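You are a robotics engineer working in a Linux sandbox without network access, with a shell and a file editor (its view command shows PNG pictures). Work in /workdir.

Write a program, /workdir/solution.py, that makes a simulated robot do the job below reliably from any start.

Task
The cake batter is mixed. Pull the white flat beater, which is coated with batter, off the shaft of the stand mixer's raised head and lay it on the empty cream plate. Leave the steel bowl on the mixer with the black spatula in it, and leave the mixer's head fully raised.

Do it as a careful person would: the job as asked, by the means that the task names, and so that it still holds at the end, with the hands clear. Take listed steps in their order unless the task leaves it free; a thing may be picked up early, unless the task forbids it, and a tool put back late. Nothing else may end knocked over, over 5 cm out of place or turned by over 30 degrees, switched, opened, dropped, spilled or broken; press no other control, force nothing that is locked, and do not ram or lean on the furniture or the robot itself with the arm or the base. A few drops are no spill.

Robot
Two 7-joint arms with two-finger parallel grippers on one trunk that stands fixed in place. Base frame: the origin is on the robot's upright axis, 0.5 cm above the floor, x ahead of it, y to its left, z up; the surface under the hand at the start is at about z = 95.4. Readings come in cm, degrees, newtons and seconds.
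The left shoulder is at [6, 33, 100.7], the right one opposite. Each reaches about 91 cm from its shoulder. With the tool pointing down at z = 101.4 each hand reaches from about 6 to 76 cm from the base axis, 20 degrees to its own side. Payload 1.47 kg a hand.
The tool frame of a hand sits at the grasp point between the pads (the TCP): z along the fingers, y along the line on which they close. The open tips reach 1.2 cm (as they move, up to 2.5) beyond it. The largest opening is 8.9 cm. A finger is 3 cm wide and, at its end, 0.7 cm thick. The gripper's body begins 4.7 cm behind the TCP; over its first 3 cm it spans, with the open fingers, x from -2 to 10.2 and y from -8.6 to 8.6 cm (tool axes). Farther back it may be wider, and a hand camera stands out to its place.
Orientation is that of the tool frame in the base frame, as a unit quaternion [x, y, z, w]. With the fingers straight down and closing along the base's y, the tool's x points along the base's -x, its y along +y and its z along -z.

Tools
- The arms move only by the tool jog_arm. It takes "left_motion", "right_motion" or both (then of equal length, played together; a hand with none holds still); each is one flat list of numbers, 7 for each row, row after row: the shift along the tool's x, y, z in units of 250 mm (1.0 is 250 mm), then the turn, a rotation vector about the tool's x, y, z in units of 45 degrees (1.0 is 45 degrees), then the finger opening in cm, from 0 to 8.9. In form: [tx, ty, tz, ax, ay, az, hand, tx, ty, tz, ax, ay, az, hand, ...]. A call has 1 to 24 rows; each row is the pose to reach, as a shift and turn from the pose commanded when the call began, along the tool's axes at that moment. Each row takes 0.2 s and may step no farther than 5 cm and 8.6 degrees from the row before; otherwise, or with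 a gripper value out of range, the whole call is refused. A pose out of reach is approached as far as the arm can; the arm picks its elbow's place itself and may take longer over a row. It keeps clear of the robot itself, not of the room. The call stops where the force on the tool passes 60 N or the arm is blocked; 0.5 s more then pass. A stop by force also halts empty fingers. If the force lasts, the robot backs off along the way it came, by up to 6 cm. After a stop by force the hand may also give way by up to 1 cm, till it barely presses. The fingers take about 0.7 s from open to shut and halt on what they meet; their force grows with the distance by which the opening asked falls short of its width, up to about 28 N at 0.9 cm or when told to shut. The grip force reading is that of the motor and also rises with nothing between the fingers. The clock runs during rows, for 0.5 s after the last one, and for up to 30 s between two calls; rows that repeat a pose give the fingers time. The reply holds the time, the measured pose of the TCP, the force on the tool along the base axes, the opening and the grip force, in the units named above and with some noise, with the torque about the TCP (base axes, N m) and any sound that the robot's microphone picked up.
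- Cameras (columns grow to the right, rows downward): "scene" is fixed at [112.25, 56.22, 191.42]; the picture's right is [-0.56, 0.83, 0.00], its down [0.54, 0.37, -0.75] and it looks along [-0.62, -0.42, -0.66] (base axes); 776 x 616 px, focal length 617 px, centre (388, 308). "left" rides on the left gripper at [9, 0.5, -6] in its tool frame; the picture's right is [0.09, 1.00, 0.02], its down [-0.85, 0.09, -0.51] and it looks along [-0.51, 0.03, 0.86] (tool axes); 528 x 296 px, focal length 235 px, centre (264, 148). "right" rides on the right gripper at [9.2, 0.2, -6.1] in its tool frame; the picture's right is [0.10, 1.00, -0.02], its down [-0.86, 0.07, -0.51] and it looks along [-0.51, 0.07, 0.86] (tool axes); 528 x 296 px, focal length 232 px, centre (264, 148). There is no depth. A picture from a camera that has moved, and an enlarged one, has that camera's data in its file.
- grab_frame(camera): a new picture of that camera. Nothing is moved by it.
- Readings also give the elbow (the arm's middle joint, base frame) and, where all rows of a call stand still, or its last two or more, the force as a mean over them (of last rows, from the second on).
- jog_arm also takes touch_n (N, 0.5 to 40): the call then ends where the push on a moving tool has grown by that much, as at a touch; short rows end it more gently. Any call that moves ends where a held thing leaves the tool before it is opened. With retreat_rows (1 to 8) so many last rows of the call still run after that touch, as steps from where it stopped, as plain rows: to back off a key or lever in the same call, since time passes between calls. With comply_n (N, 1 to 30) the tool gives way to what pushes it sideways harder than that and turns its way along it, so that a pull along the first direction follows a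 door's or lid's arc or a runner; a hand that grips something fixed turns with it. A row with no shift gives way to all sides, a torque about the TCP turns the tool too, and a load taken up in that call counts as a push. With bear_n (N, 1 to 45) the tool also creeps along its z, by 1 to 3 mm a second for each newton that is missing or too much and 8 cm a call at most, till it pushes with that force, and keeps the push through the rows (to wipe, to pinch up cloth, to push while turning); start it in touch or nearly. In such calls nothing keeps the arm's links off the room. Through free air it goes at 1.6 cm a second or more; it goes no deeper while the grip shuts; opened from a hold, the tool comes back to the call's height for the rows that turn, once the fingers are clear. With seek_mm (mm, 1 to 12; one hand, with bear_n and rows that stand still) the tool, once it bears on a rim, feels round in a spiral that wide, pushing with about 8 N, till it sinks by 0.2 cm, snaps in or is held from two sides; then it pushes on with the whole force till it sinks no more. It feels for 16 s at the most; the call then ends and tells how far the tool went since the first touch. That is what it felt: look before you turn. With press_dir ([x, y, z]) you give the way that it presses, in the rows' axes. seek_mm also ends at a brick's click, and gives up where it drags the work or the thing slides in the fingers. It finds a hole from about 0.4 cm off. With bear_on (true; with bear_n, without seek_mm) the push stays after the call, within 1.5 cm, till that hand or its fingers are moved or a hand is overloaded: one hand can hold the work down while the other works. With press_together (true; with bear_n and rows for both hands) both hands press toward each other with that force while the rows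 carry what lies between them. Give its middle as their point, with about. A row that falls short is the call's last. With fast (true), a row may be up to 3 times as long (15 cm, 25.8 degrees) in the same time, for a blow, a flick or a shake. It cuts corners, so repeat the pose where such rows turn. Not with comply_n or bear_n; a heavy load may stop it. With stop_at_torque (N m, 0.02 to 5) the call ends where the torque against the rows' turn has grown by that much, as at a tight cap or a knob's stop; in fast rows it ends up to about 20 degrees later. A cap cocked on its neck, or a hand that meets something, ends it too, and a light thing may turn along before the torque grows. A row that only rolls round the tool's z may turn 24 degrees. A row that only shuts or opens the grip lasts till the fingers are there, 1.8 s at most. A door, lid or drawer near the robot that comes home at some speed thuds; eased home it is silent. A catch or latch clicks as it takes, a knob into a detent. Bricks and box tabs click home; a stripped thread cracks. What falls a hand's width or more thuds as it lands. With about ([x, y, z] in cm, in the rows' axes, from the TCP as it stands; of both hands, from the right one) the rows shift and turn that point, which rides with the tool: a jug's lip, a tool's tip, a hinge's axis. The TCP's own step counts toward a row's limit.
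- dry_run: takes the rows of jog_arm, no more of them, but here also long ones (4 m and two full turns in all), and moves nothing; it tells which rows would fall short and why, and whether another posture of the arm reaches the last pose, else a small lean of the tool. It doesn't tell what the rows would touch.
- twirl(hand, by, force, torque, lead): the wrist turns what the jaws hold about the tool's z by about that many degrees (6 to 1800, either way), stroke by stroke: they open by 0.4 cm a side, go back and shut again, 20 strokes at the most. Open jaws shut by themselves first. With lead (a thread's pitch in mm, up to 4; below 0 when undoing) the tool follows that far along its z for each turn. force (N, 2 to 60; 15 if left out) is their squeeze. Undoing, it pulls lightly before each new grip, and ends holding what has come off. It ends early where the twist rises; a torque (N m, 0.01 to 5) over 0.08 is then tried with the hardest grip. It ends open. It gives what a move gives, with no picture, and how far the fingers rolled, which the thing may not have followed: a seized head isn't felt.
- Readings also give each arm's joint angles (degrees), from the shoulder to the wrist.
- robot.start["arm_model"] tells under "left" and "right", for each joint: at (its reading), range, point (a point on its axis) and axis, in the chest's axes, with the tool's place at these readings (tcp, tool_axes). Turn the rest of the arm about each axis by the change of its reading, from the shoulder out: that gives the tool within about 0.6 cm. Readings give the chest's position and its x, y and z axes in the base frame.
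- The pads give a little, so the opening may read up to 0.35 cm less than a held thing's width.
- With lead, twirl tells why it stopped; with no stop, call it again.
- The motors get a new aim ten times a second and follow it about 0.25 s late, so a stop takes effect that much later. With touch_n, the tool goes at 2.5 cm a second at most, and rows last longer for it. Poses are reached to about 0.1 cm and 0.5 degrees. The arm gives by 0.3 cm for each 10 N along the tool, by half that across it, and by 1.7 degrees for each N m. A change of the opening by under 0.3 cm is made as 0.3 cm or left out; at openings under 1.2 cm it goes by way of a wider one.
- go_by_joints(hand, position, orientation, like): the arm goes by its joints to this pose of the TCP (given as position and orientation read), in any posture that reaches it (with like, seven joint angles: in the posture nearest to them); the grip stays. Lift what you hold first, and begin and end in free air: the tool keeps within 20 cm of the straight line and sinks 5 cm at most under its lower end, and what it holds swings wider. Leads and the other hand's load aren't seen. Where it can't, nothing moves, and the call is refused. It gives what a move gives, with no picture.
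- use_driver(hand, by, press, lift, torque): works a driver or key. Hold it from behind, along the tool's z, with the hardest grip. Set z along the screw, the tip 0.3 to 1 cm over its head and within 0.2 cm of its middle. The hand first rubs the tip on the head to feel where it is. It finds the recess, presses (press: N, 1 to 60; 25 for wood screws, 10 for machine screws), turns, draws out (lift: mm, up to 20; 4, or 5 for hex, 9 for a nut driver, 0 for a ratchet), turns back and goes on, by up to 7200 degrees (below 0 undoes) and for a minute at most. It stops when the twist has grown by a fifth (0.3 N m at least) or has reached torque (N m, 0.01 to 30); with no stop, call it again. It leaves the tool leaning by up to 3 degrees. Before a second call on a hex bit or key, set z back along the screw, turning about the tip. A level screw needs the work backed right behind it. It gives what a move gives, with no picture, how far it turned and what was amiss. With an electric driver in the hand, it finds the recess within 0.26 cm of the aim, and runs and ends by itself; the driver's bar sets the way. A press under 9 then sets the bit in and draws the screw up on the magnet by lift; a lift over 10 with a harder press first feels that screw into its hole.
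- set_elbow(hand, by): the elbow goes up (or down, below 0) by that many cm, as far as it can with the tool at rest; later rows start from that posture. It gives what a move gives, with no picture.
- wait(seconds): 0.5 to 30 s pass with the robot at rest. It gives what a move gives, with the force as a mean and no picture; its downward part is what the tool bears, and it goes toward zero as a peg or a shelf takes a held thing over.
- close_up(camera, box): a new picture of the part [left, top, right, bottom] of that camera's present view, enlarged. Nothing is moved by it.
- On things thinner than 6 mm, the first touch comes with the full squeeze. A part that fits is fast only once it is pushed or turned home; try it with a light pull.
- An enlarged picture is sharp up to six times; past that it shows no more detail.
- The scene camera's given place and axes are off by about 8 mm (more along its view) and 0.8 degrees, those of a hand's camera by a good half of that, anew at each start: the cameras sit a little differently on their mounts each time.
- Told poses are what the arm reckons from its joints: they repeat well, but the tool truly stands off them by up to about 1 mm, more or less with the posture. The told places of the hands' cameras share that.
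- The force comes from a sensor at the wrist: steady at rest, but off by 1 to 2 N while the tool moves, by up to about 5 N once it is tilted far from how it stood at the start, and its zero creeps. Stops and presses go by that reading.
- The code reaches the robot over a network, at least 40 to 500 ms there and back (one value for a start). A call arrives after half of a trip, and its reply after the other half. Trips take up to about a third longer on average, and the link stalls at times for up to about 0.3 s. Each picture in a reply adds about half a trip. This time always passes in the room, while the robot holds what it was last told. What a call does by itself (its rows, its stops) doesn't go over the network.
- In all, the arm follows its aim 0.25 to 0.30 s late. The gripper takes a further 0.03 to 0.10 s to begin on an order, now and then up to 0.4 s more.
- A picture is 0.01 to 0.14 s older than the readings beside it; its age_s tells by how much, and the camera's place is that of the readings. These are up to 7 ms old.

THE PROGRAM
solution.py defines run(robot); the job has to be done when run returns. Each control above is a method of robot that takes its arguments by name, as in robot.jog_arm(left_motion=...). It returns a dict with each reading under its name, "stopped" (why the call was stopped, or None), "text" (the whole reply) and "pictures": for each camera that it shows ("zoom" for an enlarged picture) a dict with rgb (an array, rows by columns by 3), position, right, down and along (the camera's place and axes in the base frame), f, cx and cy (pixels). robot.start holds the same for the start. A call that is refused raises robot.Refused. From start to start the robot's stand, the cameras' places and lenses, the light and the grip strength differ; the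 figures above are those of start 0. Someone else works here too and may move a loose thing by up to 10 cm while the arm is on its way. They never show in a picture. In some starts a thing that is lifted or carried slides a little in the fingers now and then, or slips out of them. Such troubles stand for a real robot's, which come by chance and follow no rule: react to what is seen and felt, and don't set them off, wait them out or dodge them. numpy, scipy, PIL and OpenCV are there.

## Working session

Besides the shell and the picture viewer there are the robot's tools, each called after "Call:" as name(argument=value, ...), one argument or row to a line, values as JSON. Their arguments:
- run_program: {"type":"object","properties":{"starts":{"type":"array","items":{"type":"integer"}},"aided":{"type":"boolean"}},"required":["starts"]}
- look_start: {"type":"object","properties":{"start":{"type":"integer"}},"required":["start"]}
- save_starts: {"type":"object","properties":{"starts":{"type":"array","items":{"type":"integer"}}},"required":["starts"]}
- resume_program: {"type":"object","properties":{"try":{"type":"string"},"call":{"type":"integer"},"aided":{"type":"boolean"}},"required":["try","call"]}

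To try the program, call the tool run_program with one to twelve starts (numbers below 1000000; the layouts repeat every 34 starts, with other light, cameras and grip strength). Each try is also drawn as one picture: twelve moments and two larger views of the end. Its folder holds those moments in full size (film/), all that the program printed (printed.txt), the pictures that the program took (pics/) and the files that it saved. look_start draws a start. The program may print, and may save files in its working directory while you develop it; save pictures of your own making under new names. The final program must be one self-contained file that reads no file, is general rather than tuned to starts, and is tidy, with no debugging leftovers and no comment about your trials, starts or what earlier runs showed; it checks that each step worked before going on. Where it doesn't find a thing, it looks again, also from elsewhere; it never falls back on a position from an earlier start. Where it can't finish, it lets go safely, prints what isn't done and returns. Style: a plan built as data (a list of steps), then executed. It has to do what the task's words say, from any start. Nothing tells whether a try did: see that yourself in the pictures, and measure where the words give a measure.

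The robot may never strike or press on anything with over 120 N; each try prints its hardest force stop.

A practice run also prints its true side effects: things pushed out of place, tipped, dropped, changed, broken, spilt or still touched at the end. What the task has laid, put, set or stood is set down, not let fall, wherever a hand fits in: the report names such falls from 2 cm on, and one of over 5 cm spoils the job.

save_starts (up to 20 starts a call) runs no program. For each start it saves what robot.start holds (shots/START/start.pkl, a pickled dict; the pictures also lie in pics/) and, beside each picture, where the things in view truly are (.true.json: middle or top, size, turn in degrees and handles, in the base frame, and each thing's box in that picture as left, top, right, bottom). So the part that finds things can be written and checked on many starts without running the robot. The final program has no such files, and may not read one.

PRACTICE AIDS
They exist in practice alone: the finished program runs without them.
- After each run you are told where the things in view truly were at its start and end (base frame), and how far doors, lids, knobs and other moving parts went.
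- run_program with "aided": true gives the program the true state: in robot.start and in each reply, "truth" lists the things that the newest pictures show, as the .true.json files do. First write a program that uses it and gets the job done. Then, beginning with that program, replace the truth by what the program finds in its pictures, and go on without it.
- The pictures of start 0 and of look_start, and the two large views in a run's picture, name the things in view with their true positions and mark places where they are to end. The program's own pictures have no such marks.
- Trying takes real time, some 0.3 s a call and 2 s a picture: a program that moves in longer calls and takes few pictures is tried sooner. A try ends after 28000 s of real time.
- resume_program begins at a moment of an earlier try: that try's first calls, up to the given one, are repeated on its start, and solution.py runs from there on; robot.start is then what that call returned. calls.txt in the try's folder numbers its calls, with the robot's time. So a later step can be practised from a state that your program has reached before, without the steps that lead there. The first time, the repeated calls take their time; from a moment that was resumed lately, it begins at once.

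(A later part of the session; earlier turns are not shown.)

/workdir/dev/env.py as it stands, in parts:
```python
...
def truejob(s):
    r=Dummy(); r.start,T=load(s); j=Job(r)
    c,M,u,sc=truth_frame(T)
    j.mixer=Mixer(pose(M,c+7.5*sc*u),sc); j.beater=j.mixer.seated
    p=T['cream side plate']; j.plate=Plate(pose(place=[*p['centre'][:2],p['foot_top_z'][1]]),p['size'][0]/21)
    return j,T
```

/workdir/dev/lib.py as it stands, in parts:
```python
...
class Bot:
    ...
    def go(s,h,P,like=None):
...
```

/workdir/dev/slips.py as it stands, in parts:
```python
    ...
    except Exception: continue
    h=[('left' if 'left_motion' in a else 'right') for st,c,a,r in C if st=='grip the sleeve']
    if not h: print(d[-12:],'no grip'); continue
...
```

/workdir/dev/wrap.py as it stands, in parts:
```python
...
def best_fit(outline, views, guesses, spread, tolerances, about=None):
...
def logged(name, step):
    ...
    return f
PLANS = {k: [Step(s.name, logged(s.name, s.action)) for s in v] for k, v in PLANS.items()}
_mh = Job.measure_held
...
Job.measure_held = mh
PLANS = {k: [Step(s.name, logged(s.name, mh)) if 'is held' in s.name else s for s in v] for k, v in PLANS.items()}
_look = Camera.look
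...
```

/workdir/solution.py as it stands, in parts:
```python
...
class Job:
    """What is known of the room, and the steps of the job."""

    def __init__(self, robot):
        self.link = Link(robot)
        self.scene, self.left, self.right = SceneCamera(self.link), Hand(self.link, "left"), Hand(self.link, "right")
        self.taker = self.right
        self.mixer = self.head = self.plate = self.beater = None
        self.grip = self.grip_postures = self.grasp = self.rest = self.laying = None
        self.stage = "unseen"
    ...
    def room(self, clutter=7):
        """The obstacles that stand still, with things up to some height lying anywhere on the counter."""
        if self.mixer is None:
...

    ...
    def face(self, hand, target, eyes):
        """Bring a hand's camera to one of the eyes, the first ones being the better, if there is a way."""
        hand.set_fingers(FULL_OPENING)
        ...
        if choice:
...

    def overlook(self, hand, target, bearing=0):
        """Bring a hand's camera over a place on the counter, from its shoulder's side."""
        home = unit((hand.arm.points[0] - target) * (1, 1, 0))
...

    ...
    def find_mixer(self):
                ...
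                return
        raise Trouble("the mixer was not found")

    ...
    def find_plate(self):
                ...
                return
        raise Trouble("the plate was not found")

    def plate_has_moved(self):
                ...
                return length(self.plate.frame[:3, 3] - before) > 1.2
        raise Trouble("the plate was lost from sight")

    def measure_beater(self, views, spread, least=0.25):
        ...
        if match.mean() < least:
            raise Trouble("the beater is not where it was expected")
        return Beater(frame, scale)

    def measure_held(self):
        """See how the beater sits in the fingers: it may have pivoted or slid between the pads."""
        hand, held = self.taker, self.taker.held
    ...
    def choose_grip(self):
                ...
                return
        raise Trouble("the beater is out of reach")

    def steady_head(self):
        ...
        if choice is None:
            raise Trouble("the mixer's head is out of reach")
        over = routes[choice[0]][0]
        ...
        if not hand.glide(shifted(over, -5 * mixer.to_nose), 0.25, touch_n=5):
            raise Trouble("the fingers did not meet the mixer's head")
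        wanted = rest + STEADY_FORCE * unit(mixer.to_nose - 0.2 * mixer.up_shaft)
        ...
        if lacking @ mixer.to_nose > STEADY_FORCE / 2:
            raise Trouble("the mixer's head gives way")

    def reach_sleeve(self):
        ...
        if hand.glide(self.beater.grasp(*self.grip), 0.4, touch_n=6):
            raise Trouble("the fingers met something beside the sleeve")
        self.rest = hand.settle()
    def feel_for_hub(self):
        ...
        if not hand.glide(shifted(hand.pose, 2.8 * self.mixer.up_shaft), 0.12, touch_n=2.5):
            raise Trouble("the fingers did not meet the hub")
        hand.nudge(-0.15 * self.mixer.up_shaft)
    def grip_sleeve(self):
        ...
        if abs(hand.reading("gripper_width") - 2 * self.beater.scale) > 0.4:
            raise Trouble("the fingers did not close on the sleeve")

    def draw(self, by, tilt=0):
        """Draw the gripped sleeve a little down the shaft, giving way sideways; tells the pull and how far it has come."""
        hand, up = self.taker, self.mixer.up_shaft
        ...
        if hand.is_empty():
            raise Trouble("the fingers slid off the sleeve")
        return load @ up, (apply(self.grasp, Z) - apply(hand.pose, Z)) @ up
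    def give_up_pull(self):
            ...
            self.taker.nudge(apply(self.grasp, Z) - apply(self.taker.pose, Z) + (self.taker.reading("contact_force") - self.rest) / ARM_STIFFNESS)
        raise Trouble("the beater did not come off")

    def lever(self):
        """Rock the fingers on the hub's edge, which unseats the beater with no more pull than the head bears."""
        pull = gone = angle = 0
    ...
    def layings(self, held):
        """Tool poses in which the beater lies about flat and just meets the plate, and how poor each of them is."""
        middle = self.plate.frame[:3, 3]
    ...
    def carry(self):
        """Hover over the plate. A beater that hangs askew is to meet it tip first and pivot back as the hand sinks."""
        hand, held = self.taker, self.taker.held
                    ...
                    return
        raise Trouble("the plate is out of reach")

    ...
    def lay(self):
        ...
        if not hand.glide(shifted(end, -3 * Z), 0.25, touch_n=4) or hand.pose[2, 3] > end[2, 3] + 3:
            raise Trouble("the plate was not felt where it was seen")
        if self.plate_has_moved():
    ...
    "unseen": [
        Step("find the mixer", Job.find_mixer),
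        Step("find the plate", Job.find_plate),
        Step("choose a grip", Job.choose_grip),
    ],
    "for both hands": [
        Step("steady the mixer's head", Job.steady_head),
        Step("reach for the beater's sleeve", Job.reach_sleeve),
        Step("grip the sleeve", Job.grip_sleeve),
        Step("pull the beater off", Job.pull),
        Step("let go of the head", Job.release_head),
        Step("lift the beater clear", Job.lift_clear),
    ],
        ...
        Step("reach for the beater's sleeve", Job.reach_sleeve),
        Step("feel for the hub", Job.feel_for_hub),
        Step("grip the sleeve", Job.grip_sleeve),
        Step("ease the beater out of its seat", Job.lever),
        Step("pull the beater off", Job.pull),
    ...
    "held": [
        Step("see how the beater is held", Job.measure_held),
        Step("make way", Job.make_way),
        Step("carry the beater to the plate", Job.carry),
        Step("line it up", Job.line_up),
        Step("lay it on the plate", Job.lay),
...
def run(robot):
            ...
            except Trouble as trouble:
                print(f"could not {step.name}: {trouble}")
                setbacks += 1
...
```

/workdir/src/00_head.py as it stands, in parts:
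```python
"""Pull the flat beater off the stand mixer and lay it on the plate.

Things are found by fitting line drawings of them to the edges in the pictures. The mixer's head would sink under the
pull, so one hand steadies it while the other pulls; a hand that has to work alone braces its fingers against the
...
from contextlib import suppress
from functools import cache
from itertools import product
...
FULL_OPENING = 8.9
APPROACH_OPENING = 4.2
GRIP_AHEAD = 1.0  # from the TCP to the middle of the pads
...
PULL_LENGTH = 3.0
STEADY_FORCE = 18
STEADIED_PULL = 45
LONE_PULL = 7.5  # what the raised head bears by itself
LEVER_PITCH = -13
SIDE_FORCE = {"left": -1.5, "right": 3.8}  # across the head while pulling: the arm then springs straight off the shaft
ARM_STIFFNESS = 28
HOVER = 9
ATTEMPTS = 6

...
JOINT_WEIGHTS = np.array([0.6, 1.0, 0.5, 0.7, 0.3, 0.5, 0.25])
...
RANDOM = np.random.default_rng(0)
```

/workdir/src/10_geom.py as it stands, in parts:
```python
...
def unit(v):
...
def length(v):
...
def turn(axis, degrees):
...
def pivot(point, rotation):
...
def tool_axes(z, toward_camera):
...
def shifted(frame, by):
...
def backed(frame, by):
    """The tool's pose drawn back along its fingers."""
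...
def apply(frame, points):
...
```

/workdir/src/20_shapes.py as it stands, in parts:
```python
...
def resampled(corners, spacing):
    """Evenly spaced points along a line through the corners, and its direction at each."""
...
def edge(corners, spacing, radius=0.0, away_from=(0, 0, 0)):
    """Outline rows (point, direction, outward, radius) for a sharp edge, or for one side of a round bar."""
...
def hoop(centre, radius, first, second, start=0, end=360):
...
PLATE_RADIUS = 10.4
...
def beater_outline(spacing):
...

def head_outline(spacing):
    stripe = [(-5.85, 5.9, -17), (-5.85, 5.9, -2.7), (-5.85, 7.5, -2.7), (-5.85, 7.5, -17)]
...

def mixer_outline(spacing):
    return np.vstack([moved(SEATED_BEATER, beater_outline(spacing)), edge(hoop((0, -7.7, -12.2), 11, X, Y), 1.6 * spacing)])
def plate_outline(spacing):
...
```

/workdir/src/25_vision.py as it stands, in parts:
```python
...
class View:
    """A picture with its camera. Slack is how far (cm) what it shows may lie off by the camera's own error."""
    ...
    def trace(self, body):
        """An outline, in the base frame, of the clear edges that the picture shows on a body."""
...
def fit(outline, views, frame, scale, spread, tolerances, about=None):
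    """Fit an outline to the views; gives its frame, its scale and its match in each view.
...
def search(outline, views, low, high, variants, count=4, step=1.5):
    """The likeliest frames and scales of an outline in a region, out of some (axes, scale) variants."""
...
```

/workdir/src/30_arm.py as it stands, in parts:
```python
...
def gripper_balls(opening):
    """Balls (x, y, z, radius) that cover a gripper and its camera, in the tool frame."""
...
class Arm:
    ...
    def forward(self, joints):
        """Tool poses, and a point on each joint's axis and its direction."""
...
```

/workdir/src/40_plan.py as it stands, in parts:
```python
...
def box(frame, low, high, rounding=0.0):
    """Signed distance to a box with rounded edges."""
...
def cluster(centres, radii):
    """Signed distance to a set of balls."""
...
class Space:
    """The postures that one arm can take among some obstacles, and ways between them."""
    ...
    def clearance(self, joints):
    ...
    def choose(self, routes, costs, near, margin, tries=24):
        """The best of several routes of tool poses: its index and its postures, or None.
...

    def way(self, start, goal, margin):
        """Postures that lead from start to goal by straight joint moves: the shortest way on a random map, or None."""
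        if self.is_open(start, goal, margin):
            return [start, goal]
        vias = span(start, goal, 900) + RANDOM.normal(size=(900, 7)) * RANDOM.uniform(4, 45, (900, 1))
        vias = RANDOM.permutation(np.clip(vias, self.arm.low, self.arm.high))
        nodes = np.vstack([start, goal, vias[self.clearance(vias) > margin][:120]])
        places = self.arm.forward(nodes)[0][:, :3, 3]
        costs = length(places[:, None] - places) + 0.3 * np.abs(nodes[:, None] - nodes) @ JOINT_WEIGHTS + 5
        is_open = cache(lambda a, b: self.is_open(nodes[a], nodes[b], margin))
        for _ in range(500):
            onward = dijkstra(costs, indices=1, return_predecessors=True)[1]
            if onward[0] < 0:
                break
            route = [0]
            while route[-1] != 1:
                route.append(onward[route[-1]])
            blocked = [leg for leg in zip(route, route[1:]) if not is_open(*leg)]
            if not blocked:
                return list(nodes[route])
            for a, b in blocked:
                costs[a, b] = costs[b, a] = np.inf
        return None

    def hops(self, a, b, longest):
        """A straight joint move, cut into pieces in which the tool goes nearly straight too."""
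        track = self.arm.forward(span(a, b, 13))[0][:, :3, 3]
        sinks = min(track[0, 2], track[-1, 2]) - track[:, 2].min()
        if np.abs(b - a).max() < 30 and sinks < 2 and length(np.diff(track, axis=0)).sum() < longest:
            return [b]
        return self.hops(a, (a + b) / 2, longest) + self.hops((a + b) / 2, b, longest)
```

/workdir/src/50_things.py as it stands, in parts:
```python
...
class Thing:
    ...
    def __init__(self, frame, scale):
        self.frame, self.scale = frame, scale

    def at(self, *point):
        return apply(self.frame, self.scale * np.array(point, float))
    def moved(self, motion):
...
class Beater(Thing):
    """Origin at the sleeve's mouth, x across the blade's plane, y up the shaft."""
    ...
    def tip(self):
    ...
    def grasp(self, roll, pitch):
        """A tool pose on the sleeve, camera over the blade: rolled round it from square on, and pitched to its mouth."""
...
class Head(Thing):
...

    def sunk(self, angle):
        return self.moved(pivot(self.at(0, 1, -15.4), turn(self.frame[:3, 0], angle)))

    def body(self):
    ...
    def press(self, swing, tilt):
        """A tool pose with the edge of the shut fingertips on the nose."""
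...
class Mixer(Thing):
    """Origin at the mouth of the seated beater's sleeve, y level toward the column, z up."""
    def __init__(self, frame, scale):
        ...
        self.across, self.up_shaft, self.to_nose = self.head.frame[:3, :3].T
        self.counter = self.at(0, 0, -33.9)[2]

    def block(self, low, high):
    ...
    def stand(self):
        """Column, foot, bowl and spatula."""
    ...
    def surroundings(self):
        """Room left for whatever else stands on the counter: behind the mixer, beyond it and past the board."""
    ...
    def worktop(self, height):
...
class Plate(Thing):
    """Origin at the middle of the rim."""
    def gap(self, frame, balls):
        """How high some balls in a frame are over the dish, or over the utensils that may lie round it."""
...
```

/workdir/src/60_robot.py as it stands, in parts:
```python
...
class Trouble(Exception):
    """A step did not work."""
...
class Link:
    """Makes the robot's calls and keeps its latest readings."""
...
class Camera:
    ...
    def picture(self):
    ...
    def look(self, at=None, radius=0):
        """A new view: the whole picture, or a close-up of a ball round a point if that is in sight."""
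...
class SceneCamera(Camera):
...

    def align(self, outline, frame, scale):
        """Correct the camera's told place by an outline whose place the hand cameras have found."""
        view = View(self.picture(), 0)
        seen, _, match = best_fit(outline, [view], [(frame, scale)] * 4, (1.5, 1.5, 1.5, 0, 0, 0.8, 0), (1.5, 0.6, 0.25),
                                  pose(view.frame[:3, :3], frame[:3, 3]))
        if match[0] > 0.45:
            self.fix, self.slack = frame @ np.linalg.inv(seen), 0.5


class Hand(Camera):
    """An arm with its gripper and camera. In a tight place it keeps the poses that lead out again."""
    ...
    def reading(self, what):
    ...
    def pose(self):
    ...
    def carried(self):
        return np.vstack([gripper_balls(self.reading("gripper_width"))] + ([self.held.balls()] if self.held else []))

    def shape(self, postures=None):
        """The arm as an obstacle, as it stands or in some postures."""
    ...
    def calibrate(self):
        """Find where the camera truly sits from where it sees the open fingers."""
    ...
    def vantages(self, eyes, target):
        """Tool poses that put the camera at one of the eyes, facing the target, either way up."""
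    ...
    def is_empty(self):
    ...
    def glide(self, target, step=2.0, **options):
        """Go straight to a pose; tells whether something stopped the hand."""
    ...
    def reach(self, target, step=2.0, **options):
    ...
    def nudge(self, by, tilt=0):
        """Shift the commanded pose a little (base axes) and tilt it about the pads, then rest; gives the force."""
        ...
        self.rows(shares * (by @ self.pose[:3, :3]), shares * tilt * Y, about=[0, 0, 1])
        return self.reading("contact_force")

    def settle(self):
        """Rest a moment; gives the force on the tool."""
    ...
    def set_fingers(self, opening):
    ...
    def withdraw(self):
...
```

View /workdir/dev/m1.png

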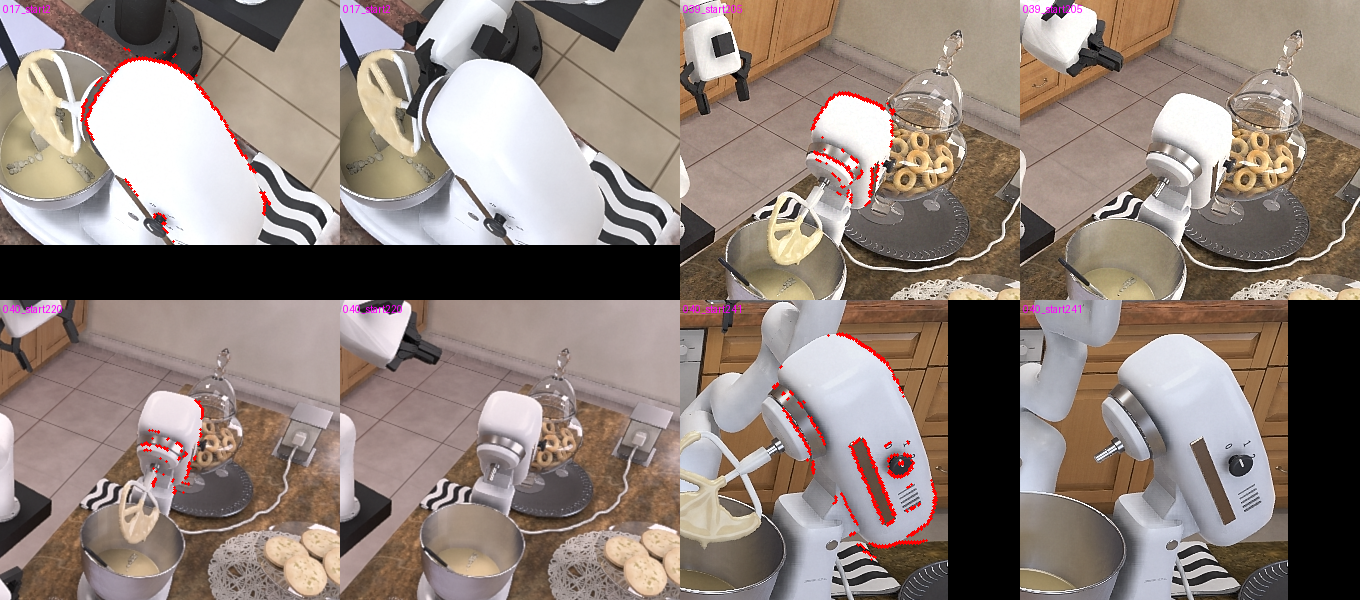

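```bash
cd /workdir && grep -A3 "STEP see that it lies" runs/0{36,39,40}*/dev_log.txt >/dev/null; for d in runs/0{36,39,40}*; do tac $d/dev_log.txt | grep -m1 "FIT measure_beater" | cut -c21-34; done | tr '\n' ' '
python3 - <<'E'
def sub(p,a,b,cnt=1):
    s=open(p).read(); assert s.count(a)>=1,(p,a); open(p,'w').write(s.replace(a,b))
# shapes: drop the head drawing
s=open('src/20_shapes.py').read()
i=s.index('def head_outline'); j=s.index('def mixer_outline')
open('src/20_shapes.py','w').write(s[:i]+s[j:])
sub('src/50_things.py','''    def sunk(self, angle):
        return self.moved(pivot(self.at(0, 1, -15.4), turn(self.frame[:3, 0], angle)))
''','''    def sinking(self, angles):
        """The head's motion as it sinks on its hinge."""
        return pivot(self.at(0, 1, -15.4), turn(self.frame[:3, 0], angles))
''')
sub('src/00_head.py','"left": -1.5','"left": 0')
sub('src/00_head.py','ATTEMPTS = 6','ATTEMPTS = 8')
s=open('src/40_plan.py').read()
i=s.index('    def way(self'); j=s.index('    def hops(')
s=s[:i]+'''    def way(self, start, goal, margin):
        """Postures that lead from start to goal by straight joint moves, or None."""
        way = [start, goal]
        if not self.is_open(start, goal, margin):
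            for scatter in (45, 25, 12):
                way = way and self.shortest_near(way, scatter, margin)
        return way

    def shortest_near(self, way, scatter, margin):
        """The shortest free way between the ends of a given one, on a map of random postures round it."""
        along = resampled(way, 2)[0]
        vias = RANDOM.choice(along, 900) + RANDOM.normal(size=(900, 7)) * RANDOM.uniform(4, scatter, (900, 1))
        vias = np.clip(vias, self.arm.low, self.arm.high)
        nodes = np.vstack([way[0], *way[:0:-1], vias[self.clearance(vias) > margin][:3 * scatter]])
        places = self.arm.forward(nodes)[0][:, :3, 3]
        costs = length(places[:, None] - places) + 0.3 * np.abs(nodes[:, None] - nodes) @ JOINT_WEIGHTS + 5
        is_open = cache(lambda a, b: self.is_open(nodes[a], nodes[b], margin))
        for _ in range(500):
            onward = dijkstra(costs, indices=1, return_predecessors=True)[1]
            if onward[0] < 0:
                break
            route = [0]
            while route[-1] != 1:
                route.append(onward[route[-1]])
            blocked = [leg for leg in zip(route, route[1:]) if not is_open(*leg)]
            if not blocked:
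                return list(nodes[route])
            for a, b in blocked:
                costs[a, b] = costs[b, a] = np.inf
        return way if len(way) > 2 else None

'''+s[j:]
open('src/40_plan.py','w').write(s)
E
cat > src/70_job.py <<'E'
# ---------------------------------------------------------------- the job

class Beater_is(Enum):
    pass
E
cat > src/70_job.py <<'E'
# ---------------------------------------------------------------- the job

class Stage(Enum):
    """Where the beater is."""

    ON_SHAFT = "still on the shaft"
    UNDER_HEAD = "held under the mixer's head"
    HELD = "in the hand"
    LOOSE = "out of the hand, but was not seen on the plate"
    ASTRAY = "not well on the plate"
    ON_PLATE = "on the plate"


class Job:
    """What is known of the room, and the steps of the job."""

    def __init__(self, robot):
        self.link = Link(robot)
        self.scene, self.left, self.right = SceneCamera(self.link), Hand(self.link, "left"), Hand(self.link, "right")
        self.taker, self.stage = self.right, Stage.ON_SHAFT
        self.mixer = self.head = self.plate = self.beater = None
        self.grip = self.grip_postures = self.grasp = self.rest = self.laying = None

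    # ---- moving about

    def other(self, hand):
        return self.left if hand is self.right else self.right

    def room(self, clutter=7):
        """The obstacles that stand still, with things up to some height lying anywhere on the counter."""
        if self.mixer is None:
            return [box(pose(), (25, -200, 0), (200, 200, 108)), box(pose(), (42, -200, 0), (200, 200, 152))]
        return self.head.body() + self.mixer.stand() + self.mixer.surroundings() + [self.mixer.worktop(clutter)]

    def space(self, hand):
        obstacles = self.room() + [self.other(hand).shape()]
        if self.beater and not self.taker.held:
            balls = self.beater.balls()
            obstacles.append(cluster(balls[:, :3], balls[:, 3]))
        return Space(hand.arm, hand.carried(), obstacles)

    def travel(self, hand, goal):
        hand.withdraw()
        hand.travel(self.space(hand), goal)

    def face(self, hand, target, eyes):
        """Bring a hand's camera to one of the eyes, the first ones being the better, if there is a way."""
        hand.set_fingers(FULL_OPENING)
        poses = hand.vantages(eyes, target)
        costs = np.repeat(15 * np.arange(len(eyes)), len(poses) // len(eyes))
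        choice = self.space(hand).choose(poses[:, None], costs, hand.joints, 2.5)
        if choice:
            with suppress(Refusal):
                self.travel(hand, choice[1][0])
        hand.settle()

    def overlook(self, hand, target, bearing=0):
        """Bring a hand's camera over a place on the counter, from its shoulder's side."""
        home = unit((hand.arm.points[0] - target) * (1, 1, 0))
        self.face(hand, target, [target + far * turn(Z, bearing + aside) @ home + up * Z
                                 for far in (24, 34, 44, 56) for aside, up in ((0, 30), (15, 40), (-15, 40))])

    def back_off(self):
        """After a setback: take the hands out of tight places, and see that the head has not sunk."""
        with suppress(Trouble):
            if self.taker.way_out and not self.taker.held:
                self.taker.set_fingers(3)
        for hand in (self.taker, self.other(self.taker)):
            with suppress(Trouble):
                hand.withdraw()
        if self.stage in (Stage.UNDER_HEAD, Stage.HELD, Stage.ASTRAY):
            self.stage = self.stage if self.taker.held else Stage.LOOSE
        elif self.stage is Stage.ON_SHAFT and self.grasp is not None:
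            with suppress(Trouble):
                self.check_head()

    # ---- finding things

    def find_mixer(self):
        headings = [(turn(Z, heading), 0.96) for heading in (-8, 8, 24)]
        cameras = (self.left, self.right, self.scene)
        for height, aside in ((134, 0), (145, 8), (126, -8)):
            for hand, y in ((self.right, -18), (self.left, 24)):
                self.face(hand, (62, 15 + aside, 118), [(x, y + aside, height + up) for x in (24, 28, 20) for up in (0, 5)])
                hand.calibrate()
            views = [camera.look() for camera in cameras]
            guesses = search(mixer_outline(2.5), views, (40, -10, 105), (92, 50, 145), headings, 6)
            frame, scale, _ = best_fit(mixer_outline(1), views, guesses, (1, 1, 1, 0, 0, 6, 0.05), (1, 0.5, 0.25))
            views = [camera.look(Mixer(frame, scale).at(0, -6, -6), 13) for camera in cameras]
            frame, scale, match = best_fit(mixer_outline(0.6), views, [(frame, scale)] * 3,
                                           (0.4, 0.4, 0.4, 0, 0, 2, 0.015), (0.3, 0.15, 0.1))
            if match.mean() > 0.33:
                self.mixer = Mixer(frame, scale)
                self.head, self.beater = self.mixer.head, self.mixer.seated
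                return
        raise Trouble("the mixer was not found")

    def spot_plate(self, known=None):
        """Look for the plate's rim in front of the mixer, or round where it was; gives the plate or None."""
        views = [camera.look() for camera in (self.left, self.right, self.scene)]
        if known:
            middle, extent, sizes, spread = known.place, (18, 18, 0), (known.scale,), (1, 1, 0, 0, 0, 0, 0)
        else:
            middle, extent = self.mixer.at(3, -47, -30.7), (30, 27, 0.75)
            sizes, spread = self.mixer.scale * np.array((0.95, 1.05)), (1, 1, 0.6, 0, 0, 0, 0.03)
        guesses = search(plate_outline(2), views, middle - extent, middle + extent, [(np.eye(3), size) for size in sizes])
        frame, scale, match = best_fit(plate_outline(1), views, guesses, spread, (1, 0.5, 0.25))
        seen = match.max() > 0.5 if known else np.median(match) > 0.55
        return Plate(frame, scale) if seen else None

    def find_plate(self):
        for aside, bearing in ((0, 0), (-12, 25), (12, -25)):
            self.overlook(self.right, self.mixer.at(3, aside - 44, -31), bearing)
            self.right.calibrate()
            if aside:
                self.overlook(self.left, self.mixer.at(3, aside - 44, -31))
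            self.plate = self.spot_plate()
            if self.plate:
                rim = hoop(apply(np.linalg.inv(self.mixer.frame), self.plate.place), PLATE_RADIUS * self.plate.scale, X, Y)
                self.scene.align(np.vstack([mixer_outline(1), edge(rim / self.mixer.scale, 1)]), self.mixer)
                return
        raise Trouble("the plate was not found")

    def plate_has_moved(self):
        """Look at the plate again, and bring the free hand's camera over it if it can't be seen."""
        for bearing in (None, 0, 25, -25):
            if bearing is not None:
                self.overlook(self.other(self.taker), self.plate.place, bearing)
            plate = self.spot_plate(self.plate)
            if plate:
                if length(plate.place - self.plate.place) < 2:
                    return False
                self.plate = plate
                return True
        raise Trouble("the plate was lost from sight")

    def measure_beater(self, guess, views, spread, least):
        """Fit the beater closely, near a guess."""
        frame, scale, match = best_fit(beater_outline(0.5), views, [(guess.frame, guess.scale)] * 3, spread,
                                       (0.8 * spread[0], 0.2, 0.1))
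        if match.mean() < least:
            raise Trouble("the beater is not where it was expected")
        return Beater(frame, scale)

    def measure_held(self):
        """See how the beater sits in the fingers: it may have pivoted or slid between the pads."""
        hand, held = self.taker, self.taker.held
        views = [hand.look(), self.scene.look(apply(hand.pose, held.middle()), 14)]
        pinch = hand.pose @ pose(tool_axes(Y, held.frame[:3, 1]), GRIP_AHEAD * Z)
        fits = [fit(beater_outline(0.7), views, hand.pose @ held.swung(swing).frame, held.scale,
                    (0.4, 0.4, 0.03, 4, 0, 6, 0), (0.5, 0.25, 0.12), pinch) for swing in (0, 0, -12, 12, 25, 40, 55, 70, 85)]
        frame, scale, match = fits[np.argmax([found[2].sum() + 0.08 * (k < 2) for k, found in enumerate(fits)])]
        if match.mean() > 0.2:
            hand.held = Beater(np.linalg.inv(hand.pose) @ frame, scale)

    def likely_lyings(self):
        """Guesses at the loose beater: where it was last known to be, then wherever it may lie, seen from several sides."""
        flat = [(turn(Z, heading) @ turn(Y, face), self.beater.scale) for heading in range(0, 360, 15) for face in (-90, 90)]
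        middle, extent = self.mixer.at(-3, -40, -31.3), (28, 28, 0.75)
        self.overlook(self.taker, self.plate.place)
        yield self.beater
        for bearing in (0, 30, -30):
            self.overlook(self.taker, middle, bearing)
            views = [camera.look() for camera in (self.taker, self.scene)]
            guesses = search(beater_outline(1.5), views, middle - extent, middle + extent, flat, 6)
            yield Beater(*best_fit(beater_outline(1), views, guesses, (1, 1, 1, 8, 8, 8, 0), (1, 0.5, 0.25))[:2])

    def find_beater(self):
        for guess in self.likely_lyings():
            views = [camera.look(guess.middle(), 13) for camera in (self.taker, self.scene)]
            with suppress(Trouble):
                self.beater = self.measure_beater(guess, views, (1, 1, 1, 8, 8, 8, 0), 0.42)
                return
        raise Trouble("the beater was not found")

    def check_beater(self):
        off = self.beater.middle() - self.plate.place
        if self.plate_has_moved():
            off = self.beater.middle() - self.plate.place
        if length(off[:2]) < 4.5 * self.plate.scale and abs(off[2]) < 2.5:
            self.stage = Stage.ON_PLATE
            return
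        self.stage = Stage.ON_SHAFT if length(self.beater.place - self.mixer.place) < 3 else Stage.ASTRAY
        raise Trouble(f"the beater is {self.stage.value}")

    # ---- the mixer's head

    def head_has_sunk(self):
        """Compare the head in the scene camera's picture with how it stood at the start."""
        raised, angles = self.mixer.head, np.arange(0, 57, 0.5)
        outline = self.scene.view(self.link.robot.start["pictures"]["scene"]).trace(raised.body()[0])
        match = self.scene.look().match(outline, raised.sinking(angles), 1, 0.2) if len(outline) > 100 else np.zeros(1)
        has_sunk = match.max() > max(match[0] + 0.15, 0.4)
        self.head = raised.moved(raised.sinking(angles[match.argmax()])) if has_sunk else raised
        return has_sunk

    def reach_nose(self, others):
        """Bring the shut left fingers in front of the head's nose."""
        hand, head = self.left, self.head
        hand.set_fingers(0)
        leans = list(product((-30, -15, 0, 15, 30), (9, 16, 24, 32)))
        routes = [[shifted(head.press(*lean), k * head.frame[:3, 2]) for k in (3.5, 6)] for lean in leans]
        space = Space(hand.arm, hand.carried(), self.room() + [others])
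        choice = space.choose(routes, [abs(swing) + abs(tilt - 24) for swing, tilt in leans], hand.joints, 1.0)
        if choice is None:
            raise Trouble("the mixer's head is out of reach")
        self.travel(hand, choice[1][1])
        return routes[choice[0]][0]

    def press_nose(self, over):
        """Touch the nose and press the head back against its stop."""
        hand, (_, up_shaft, to_nose) = self.left, self.head.frame[:3, :3].T
        hand.way_out = [over, backed(over, 14)]
        hand.reach(over)
        wanted = hand.settle() + STEADY_FORCE * unit(to_nose - 0.2 * up_shaft)
        if not hand.glide(shifted(over, -5 * to_nose), 0.25, touch_n=5):
            raise Trouble("the fingers did not meet the mixer's head")
        lacking = wanted - hand.reading("contact_force")
        for _ in range(12):
            lacking = wanted - hand.nudge(-lacking / ARM_STIFFNESS)
            if lacking @ to_nose < 3:
                return
        if lacking @ to_nose > STEADY_FORCE / 2:
            raise Trouble("the mixer's head gives way")

    def steady_head(self):
        over = self.reach_nose(self.right.shape(self.grip_postures[:5]))
        self.measure_beater(self.beater, [self.scene.look(self.beater.middle(), 12)], (0.3, 0, 0, 0, 0, 0, 0), 0.2)
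        self.press_nose(over)

    def release_head(self):
        self.left.withdraw()

    def check_head(self):
        if self.head_has_sunk():
            self.press_nose(self.reach_nose(self.right.shape()))
            self.release_head()
            if self.head_has_sunk():
                raise Trouble("the mixer's head has sunk")

    # ---- taking the beater

    def lift(self):
        return self.mixer.frame[:3, :3] @ (0, -2, 6)

    def try_grips(self, hand, grips, best, exits, room):
        """Settle on the (roll, pitch) near the best one with which the hand can get to the sleeve and away again."""
        grasps = [self.beater.grasp(*grip) for grip in grips]
        routes = [[backed(grasp, back) for back in (0, 7, 15, 7)] + [shifted(grasp, by) for by in exits] for grasp in grasps]
        space = Space(hand.arm, gripper_balls(APPROACH_OPENING), room)
        choice = space.choose(routes, 8 * np.abs(np.subtract(grips, best)).sum(1), hand.joints, 0.7)
        if choice:
            self.taker, self.grip, self.grip_postures = hand, grips[choice[0]], choice[1]
        return choice is not None

    def choose_grip(self):
        """The right hand takes the beater if it can; the farther the plate, the more it has to lean over it."""
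        off = -PULL_LENGTH * self.mixer.up_shaft
        distance = length(self.plate.place - self.right.arm.points[1])
        leaning = np.interp(distance, (70, 84), (27, 45)), np.interp(distance, (76, 86), (6, -4))
        options = ((self.right, list(product(range(24, 55, 6), (-6, 0, 6, 12))), leaning),
                   (self.left, [(roll, LEVER_PITCH) for roll in (18, 24, 27, 30)], (30, LEVER_PITCH)))
        if not any(self.try_grips(*option, (off, off + self.lift()), self.room()) for option in options):
            raise Trouble("the beater is out of reach")

    def choose_grip_from_above(self):
        square = 0 if self.beater.frame[2, 0] < 0 else 180
        grips = list(product((square - 12, square, square + 12), (-24, -12, 0, 12, 24)))
        if not self.try_grips(self.taker, grips, (square, 0), (HOVER * Z,), self.room(-3)):
            raise Trouble("the beater is out of reach")

    def approach_sleeve(self):
        """Bring the open fingers up to the sleeve, looking at it twice on the way."""
        hand, views = self.taker, []
        hand.set_fingers(FULL_OPENING)
        self.travel(hand, self.grip_postures[2])
        hand.settle()
        hand.calibrate()
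        hand.opening = APPROACH_OPENING
        for back in (5.5, 4.5):
            views.append(hand.look())
            self.beater = self.measure_beater(self.beater, views, (0.4, 0.4, 0.4, 0, 2, 0, 0), 0.25)
            hand.way_out.insert(0, hand.pose)
            hand.reach(backed(self.beater.grasp(*self.grip), back))
            hand.settle()

    def straddle_sleeve(self):
        if self.taker.glide(self.beater.grasp(*self.grip), 0.4, touch_n=6):
            raise Trouble("the fingers met something beside the sleeve")
        self.rest = self.taker.settle()

    def straddle_lying_sleeve(self):
        """Go down till the fingertips meet what the beater lies on, and leave them room to shut."""
        self.taker.glide(self.beater.grasp(*self.grip), 0.25, touch_n=4)
        self.taker.nudge(-0.35 * self.taker.pose[:3, 2])

    def feel_for_hub(self):
        hand = self.taker
        hand.opening = 3
        hand.reach(backed(hand.pose, 0.5), 0.3)
        if not hand.glide(shifted(hand.pose, 2.8 * self.mixer.up_shaft), 0.12, touch_n=2.5):
            raise Trouble("the fingers did not meet the hub")
        hand.nudge(-0.15 * self.mixer.up_shaft)

    def grip_sleeve(self):
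        hand = self.taker
        hand.set_fingers(0)
        self.grasp = hand.pose
        if abs(hand.reading("gripper_width") - 2 * self.beater.scale) > 0.4:
            raise Trouble("the fingers did not close on the sleeve")

    def take_hold(self, stage):
        self.taker.held, self.taker.way_out, self.stage = self.beater.moved(np.linalg.inv(self.grasp)), [], stage

    def draw(self, by, tilt=0):
        """Draw the gripped sleeve a little down the shaft, giving way sideways; tells the pull and how far it has come."""
        hand, up = self.taker, self.mixer.up_shaft
        load = hand.reading("contact_force") - self.rest
        side = load - (load @ up) * up - SIDE_FORCE[hand.name] * self.mixer.across
        load = hand.nudge(side / (1.5 * ARM_STIFFNESS) - by * up, tilt) - self.rest
        if hand.is_empty():
            raise Trouble("the fingers slid off the sleeve")
        return load @ up, (apply(self.grasp, Z) - apply(hand.pose, Z)) @ up

    def lever(self):
        """Rock the fingers on the hub's edge, which unseats the beater with no more pull than the head bears."""
        pull = gone = angle = 0
        for mark in (0.6, 0.8, 1.0, 1.2):
            while gone < mark and angle < 25 and length(self.taker.reading("moment")) < 3:
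                pull, gone = self.draw((LONE_PULL - pull) / 20, 0.9)
                angle += 0.9
            for _ in range(4):
                if gone > 1 and pull < 3:
                    return
                pull, gone = self.draw((LONE_PULL - pull) / 20, -1.5)
                angle -= 1.5

    def pull(self):
        """Draw the beater down the shaft till it hangs free; if it sticks, push it home again so that it can be let go."""
        hand = self.taker
        limit, way = (STEADIED_PULL, PULL_LENGTH) if hand is self.right else (LONE_PULL + 1, PULL_LENGTH + 1.5)
        pull, gone = self.draw(0.15)
        for _ in range(45):
            if gone > way - 0.3 or pull > limit:
                break
            pull, gone = self.draw(0.15 if gone < 1.5 else way - gone)
        if pull > 2 or gone < 2:
            for _ in range(4):
                load = hand.reading("contact_force") - self.rest
                hand.nudge(apply(self.grasp, Z) - apply(hand.pose, Z) + load / ARM_STIFFNESS)
            raise Trouble("the beater did not come off")
        self.take_hold(Stage.UNDER_HEAD)

    def lift_clear(self):
        hand, below = self.taker, self.taker.pose
        if hand.glide(shifted(below, self.lift()), 0.5, touch_n=8):
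            hand.glide(shifted(below, -self.mixer.up_shaft), 0.5, touch_n=8)
            raise Trouble("the beater catches on something")
        self.stage = Stage.HELD

    def pick_up(self):
        self.take_hold(Stage.HELD)
        self.taker.reach(shifted(self.taker.pose, HOVER * Z), 0.5, touch_n=8)

    # ---- laying it on the plate

    def layings(self, held):
        """Tool poses in which the beater lies about flat and just meets the plate, and how poor each of them is."""
        inward = unit((self.taker.arm.points[0] - self.plate.place) * (1, 1, 0))
        heading, nod, bank, short = np.transpose(list(product(range(0, 360, 15), (0, 6), (-24, -12, 0, 12, 24), (0, 1.5, 3))))
        axes = turn(Z, heading) @ turn(X, nod) @ turn(Y, bank + 90 * np.sign(held.frame[2, 0]))
        tools = pose(axes, self.plate.place + np.outer(short, inward)) @ np.linalg.inv(pose(held.frame[:3, :3], held.middle()))
        sink = np.minimum(self.plate.gap(tools, held.balls()), self.plate.gap(tools, gripper_balls(2 * held.scale + 1)))
        fall = np.maximum(0.4 * self.plate.scale - sink, 0)
        kept = (tools[:, :3, 2] @ inward < 0.3) & (fall < 3.5)
        return shifted(tools, np.outer(-sink, Z))[kept], (60 * fall + 40 * short)[kept]

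    def make_way(self):
        """The right hand leaves the room over the plate to the left one."""
        _, y, z = self.plate.place
        self.face(self.right, self.plate.place, [(x, y - 28, z + up) for x in (36, 30) for up in (34, 42)])

    def carry(self):
        """Hover over the plate. A beater that hangs askew is to meet it tip first and pivot back as the hand sinks."""
        hand, held = self.taker, self.taker.held
        space = Space(hand.arm, hand.carried()[:3], self.room(6))
        swung = np.degrees(np.arctan2(-held.frame[2, 1], -held.frame[0, 1]))
        for back in (swung - min(swung, 20), swung - 30, swung):
            tools, costs = self.layings(held.swung(-back))
            arc = [held.swung(-back).tip() - held.swung(-back * k).tip() for k in (0, 0.33, 0.67, 1)]
            for batch in np.array_split(np.argsort(costs), len(costs) // 80 + 1)[:len(costs)]:
                paths = tools[batch, None] @ pose(np.tile(np.eye(3), (4, 1, 1)), arc)
                routes = np.stack([paths[:, -1], paths[:, 0], shifted(paths[:, 0], HOVER * Z)], 1)
                choice = space.choose(routes, costs[batch], hand.joints, 1.0, 10)
                if choice:
                    self.laying = paths[choice[0]]
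                    self.travel(hand, choice[1][2])
                    return
        raise Trouble("the plate is out of reach")

    def line_up(self):
        """Aim anew if the plate has been moved or the beater has shifted in the fingers."""
        for _ in range(4):
            self.taker.settle()
            before = self.taker.held.middle()
            self.measure_held()
            if not self.plate_has_moved() and length(self.taker.held.middle() - before) < 1:
                return
            self.carry()

    def lower(self):
        hand, end = self.taker, self.laying[-1]
        hand.way_out = [hand.pose]
        for tool in self.laying:
            if length(tool[:3, 3] + 2 * Z - hand.pose[:3, 3]) > 1:
                hand.glide(shifted(tool, 2 * Z), 0.5, touch_n=6)
        if not hand.glide(shifted(end, -3 * Z), 0.25, touch_n=4) or hand.pose[2, 3] > end[2, 3] + 3:
            raise Trouble("the plate was not felt where it was seen")

    def check_plate(self):
        if self.plate_has_moved():
            raise Trouble("the plate is no longer where it was")

    def let_go(self):
        hand = self.taker
        self.beater, hand.held, self.stage = hand.held.moved(hand.pose), None, Stage.LOOSE
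        hand.opening = hand.reading("gripper_width") + 1
        hand.nudge(0.25 * Z)
        hand.way_out = [backed(hand.pose, 4), shifted(backed(hand.pose, 8), 8 * Z)]
        hand.withdraw()

    def put_down_short(self):
        """When giving up: set a held beater down as near to the plate as the arm can."""
        for _ in range(5):
            if not self.taker.held:
                return
            with suppress(Trouble):
                self.carry()
                self.lower()
                self.let_go()
            inward = unit((self.taker.arm.points[0] - self.plate.place) * (1, 1, 0))
            self.plate = self.plate.moved(pose(place=4 * inward))


# ---------------------------------------------------------------- the plan

Step = namedtuple("Step", "stage name action taker", defaults=[None])

# A step is taken while the beater is at its stage and, where it names one, if that hand takes the beater.
PLAN = [
    Step(Stage.ON_SHAFT, "find the mixer", Job.find_mixer),
    Step(Stage.ON_SHAFT, "find the plate", Job.find_plate),
    Step(Stage.ON_SHAFT, "choose a grip", Job.choose_grip),
    Step(Stage.ON_SHAFT, "steady the mixer's head", Job.steady_head, "right"),
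    Step(Stage.ON_SHAFT, "reach for the beater's sleeve", Job.approach_sleeve),
    Step(Stage.ON_SHAFT, "put the fingers round the sleeve", Job.straddle_sleeve),
    Step(Stage.ON_SHAFT, "feel for the hub", Job.feel_for_hub, "left"),
    Step(Stage.ON_SHAFT, "grip the sleeve", Job.grip_sleeve),
    Step(Stage.ON_SHAFT, "ease the beater out of its seat", Job.lever, "left"),
    Step(Stage.ON_SHAFT, "pull the beater off", Job.pull),
    Step(Stage.UNDER_HEAD, "let go of the head", Job.release_head, "right"),
    Step(Stage.UNDER_HEAD, "lift the beater clear", Job.lift_clear),
    Step(Stage.ASTRAY, "choose a grip on the lying beater", Job.choose_grip_from_above),
    Step(Stage.ASTRAY, "reach for the lying beater", Job.approach_sleeve),
    Step(Stage.ASTRAY, "lower the fingers round its sleeve", Job.straddle_lying_sleeve),
    Step(Stage.ASTRAY, "grip the sleeve again", Job.grip_sleeve),
    Step(Stage.ASTRAY, "pick the beater up", Job.pick_up),
    Step(Stage.HELD, "see how the beater is held", Job.measure_held),
    Step(Stage.HELD, "make way", Job.make_way, "left"),
    Step(Stage.HELD, "carry the beater to the plate", Job.carry),
    Step(Stage.HELD, "line it up", Job.line_up),
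    Step(Stage.HELD, "lower it onto the plate", Job.lower),
    Step(Stage.HELD, "see that the plate is under it", Job.check_plate),
    Step(Stage.HELD, "let go of it", Job.let_go),
    Step(Stage.LOOSE, "find the beater", Job.find_beater),
    Step(Stage.LOOSE, "see it lie on the plate", Job.check_beater),
    Step(Stage.ON_PLATE, "see that the head is fully raised", Job.check_head),
]


def execute(plan, job):
    """Take the steps that apply, in order; tells whether all of them worked."""
    for step in plan:
        if step.stage is job.stage and step.taker in (None, job.taker.name):
            try:
                step.action(job)
            except Trouble as trouble:
                print(f"could not {step.name}: {trouble}")
                job.back_off()
                return False
    return True


def run(robot):
    job = Job(robot)
    if any(execute(PLAN, job) for _ in range(ATTEMPTS)):
        print("done: the beater lies on the plate")
    elif job.stage is Stage.ON_PLATE:
        print("not done: the mixer's head is not fully raised")
    else:
        job.put_down_short()
        print(f"not done: the beater is {job.stage.value}")
E
python3 - <<'E'
def sub(p,a,b,cnt=1):
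    s=open(p).read(); assert s.count(a)>=1,(p,a); open(p,'w').write(s.replace(a,b))
sub('src/00_head.py','from functools','from enum import Enum\nfrom functools')
sub('src/50_things.py','''        self.frame, self.scale = frame, scale

    def at''','''        self.frame, self.scale, self.place = frame, scale, frame[:3, 3]

    def at''')
sub('src/50_things.py','''        self.counter = self.at(0, 0, -33.9)[2]
''','')
sub('src/60_robot.py','''    def align(self, outline, frame, scale):
        """Correct the camera's told place by an outline whose place the hand cameras have found."""
        view = View(self.picture(), 0)
        seen, _, match = best_fit(outline, [view], [(frame, scale)] * 4, (1.5, 1.5, 1.5, 0, 0, 0.8, 0), (1.5, 0.6, 0.25),
                                  pose(view.frame[:3, :3], frame[:3, 3]))
        if match[0] > 0.45:
            self.fix, self.slack = frame @ np.linalg.inv(seen), 0.5
''','''    def align(self, outline, thing):
        """Correct the camera's told place by the outline of a thing whose place the hand cameras have found."""
        view = View(self.picture(), 0)
        seen, _, match = best_fit(outline, [view], [(thing.frame, thing.scale)] * 4, (1.5, 1.5, 1.5, 0, 0, 0.8, 0),
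                                  (1.5, 0.6, 0.25), pose(view.frame[:3, :3], thing.place))
        if match[0] > 0.45:
            self.fix, self.slack = thing.frame @ np.linalg.inv(seen), 0.5
''')
sub('src/70_job.py','''        off = self.beater.middle() - self.plate.place
        if self.plate_has_moved():
            off = self.beater.middle() - self.plate.place
''','''        self.plate = self.spot_plate(self.plate) or self.plate
        off = self.beater.middle() - self.plate.place
''')
sub('dev/wrap.py','PLANS = {k: [Step(s.name, logged(s.name, s.action)) for s in v] for k, v in PLANS.items()}','PLAN = [s._replace(action=logged(s.name, s.action)) for s in PLAN]')
sub('dev/wrap.py',"PLANS = {k: [Step(s.name, logged(s.name, mh)) if 'is held' in s.name else s for s in v] for k, v in PLANS.items()}","PLAN = [s._replace(action=logged(s.name, mh)) if 'is held' in s.name else s for s in PLAN]")
sub('dev/env.py','j.beater=j.mixer.seated','j.beater=j.mixer.seated; j.head=j.mixer.head')
E
./build.sh wrap && cat > dev/t.py <<'E'
exec(open('/workdir/dev/env.py').read())
import json,os
def pic(path):
    j=json.load(open(path[:-4]+'.json')); j['rgb']=np.array(Image.open(path).convert('RGB')); return j
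ang=np.arange(0,57,0.5)
for d in sorted(glob.glob('/workdir/runs/*')):
    n=int(d.split('/')[-1][:3]); s=int(d.split('start')[-1])
    if not (n>=39 or n in (36,)): continue
    P=sorted(glob.glob(d+'/pics/*_scene.png'))
    try: j,T=truejob(s)
    except Exception as e: continue
    h=j.mixer.head
    a=View(pic(P[0]),0); b=View(pic(P[-1]),0)
    o=a.trace(h.body()[0])
    m=b.match(o,h.sinking(ang),1,0.2)
    print(s,len(o),ang[m.argmax()],'%.2f'%m.max(),end=' | ')
E
python3 dev/t.py
```

```text
 [0.68 0.62] [  [0.7  0.73] [  [0.74 0.7 ] [  [0.81 0.76] [  [0.79 0.67] [  [0.78 0.76] [  [0.73 0.72] [  [0.81 0.79] [  [0.78 0.73] [  [0.76 0.78] [  [0.73 0.68] [  [0.8  0.71] [  [0.8  0.78] [  [0.76 0.71] [  [0.72 0.75] [  [0.78 0.72] [  [0.78 0.78] [  [0.76 0.71] [  [0.58 0.47] [  [0.75 0.73] [  [0.8  0.71] [  [0.81 0.74] [  [0.76 0.7 ] [  [0.82 0.68] [  [0.71 0.72] [  [0.73 0.67] [  [0.77 0.75] [  [0.76 0.74] [ 138 843 0.0 0.92 | 2 1000 0.0 0.90 | 36 691 0.0 0.62 | 204 1507 0.0 0.92 | 205 742 0.0 0.91 | 207 792 0.0 0.83 | 208 465 0.0 0.87 | 209 1301 0.0 0.89 | 210 1513 0.0 0.90 | 211 1555 0.0 0.93 | 212 1267 0.0 0.93 | 213 546 0.0 0.75 | 214 1767 0.0 0.93 | 215 1141 0.0 0.92 | 216 679 0.0 0.80 | 217 1282 0.0 0.92 | 218 987 0.0 0.92 | 219 2165 0.0 0.92 | 220 382 0.0 0.84 | 221 995 0.0 0.91 | 222 605 0.0 0.91 | 223 784 0.0 0.91 | 238 1328 0.0 0.93 | 239 691 0.0 0.88 | 240 1780 0.0 0.93 | 241 1853 0.0 0.91 | 242 1382 0.0 0.91 | 
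```

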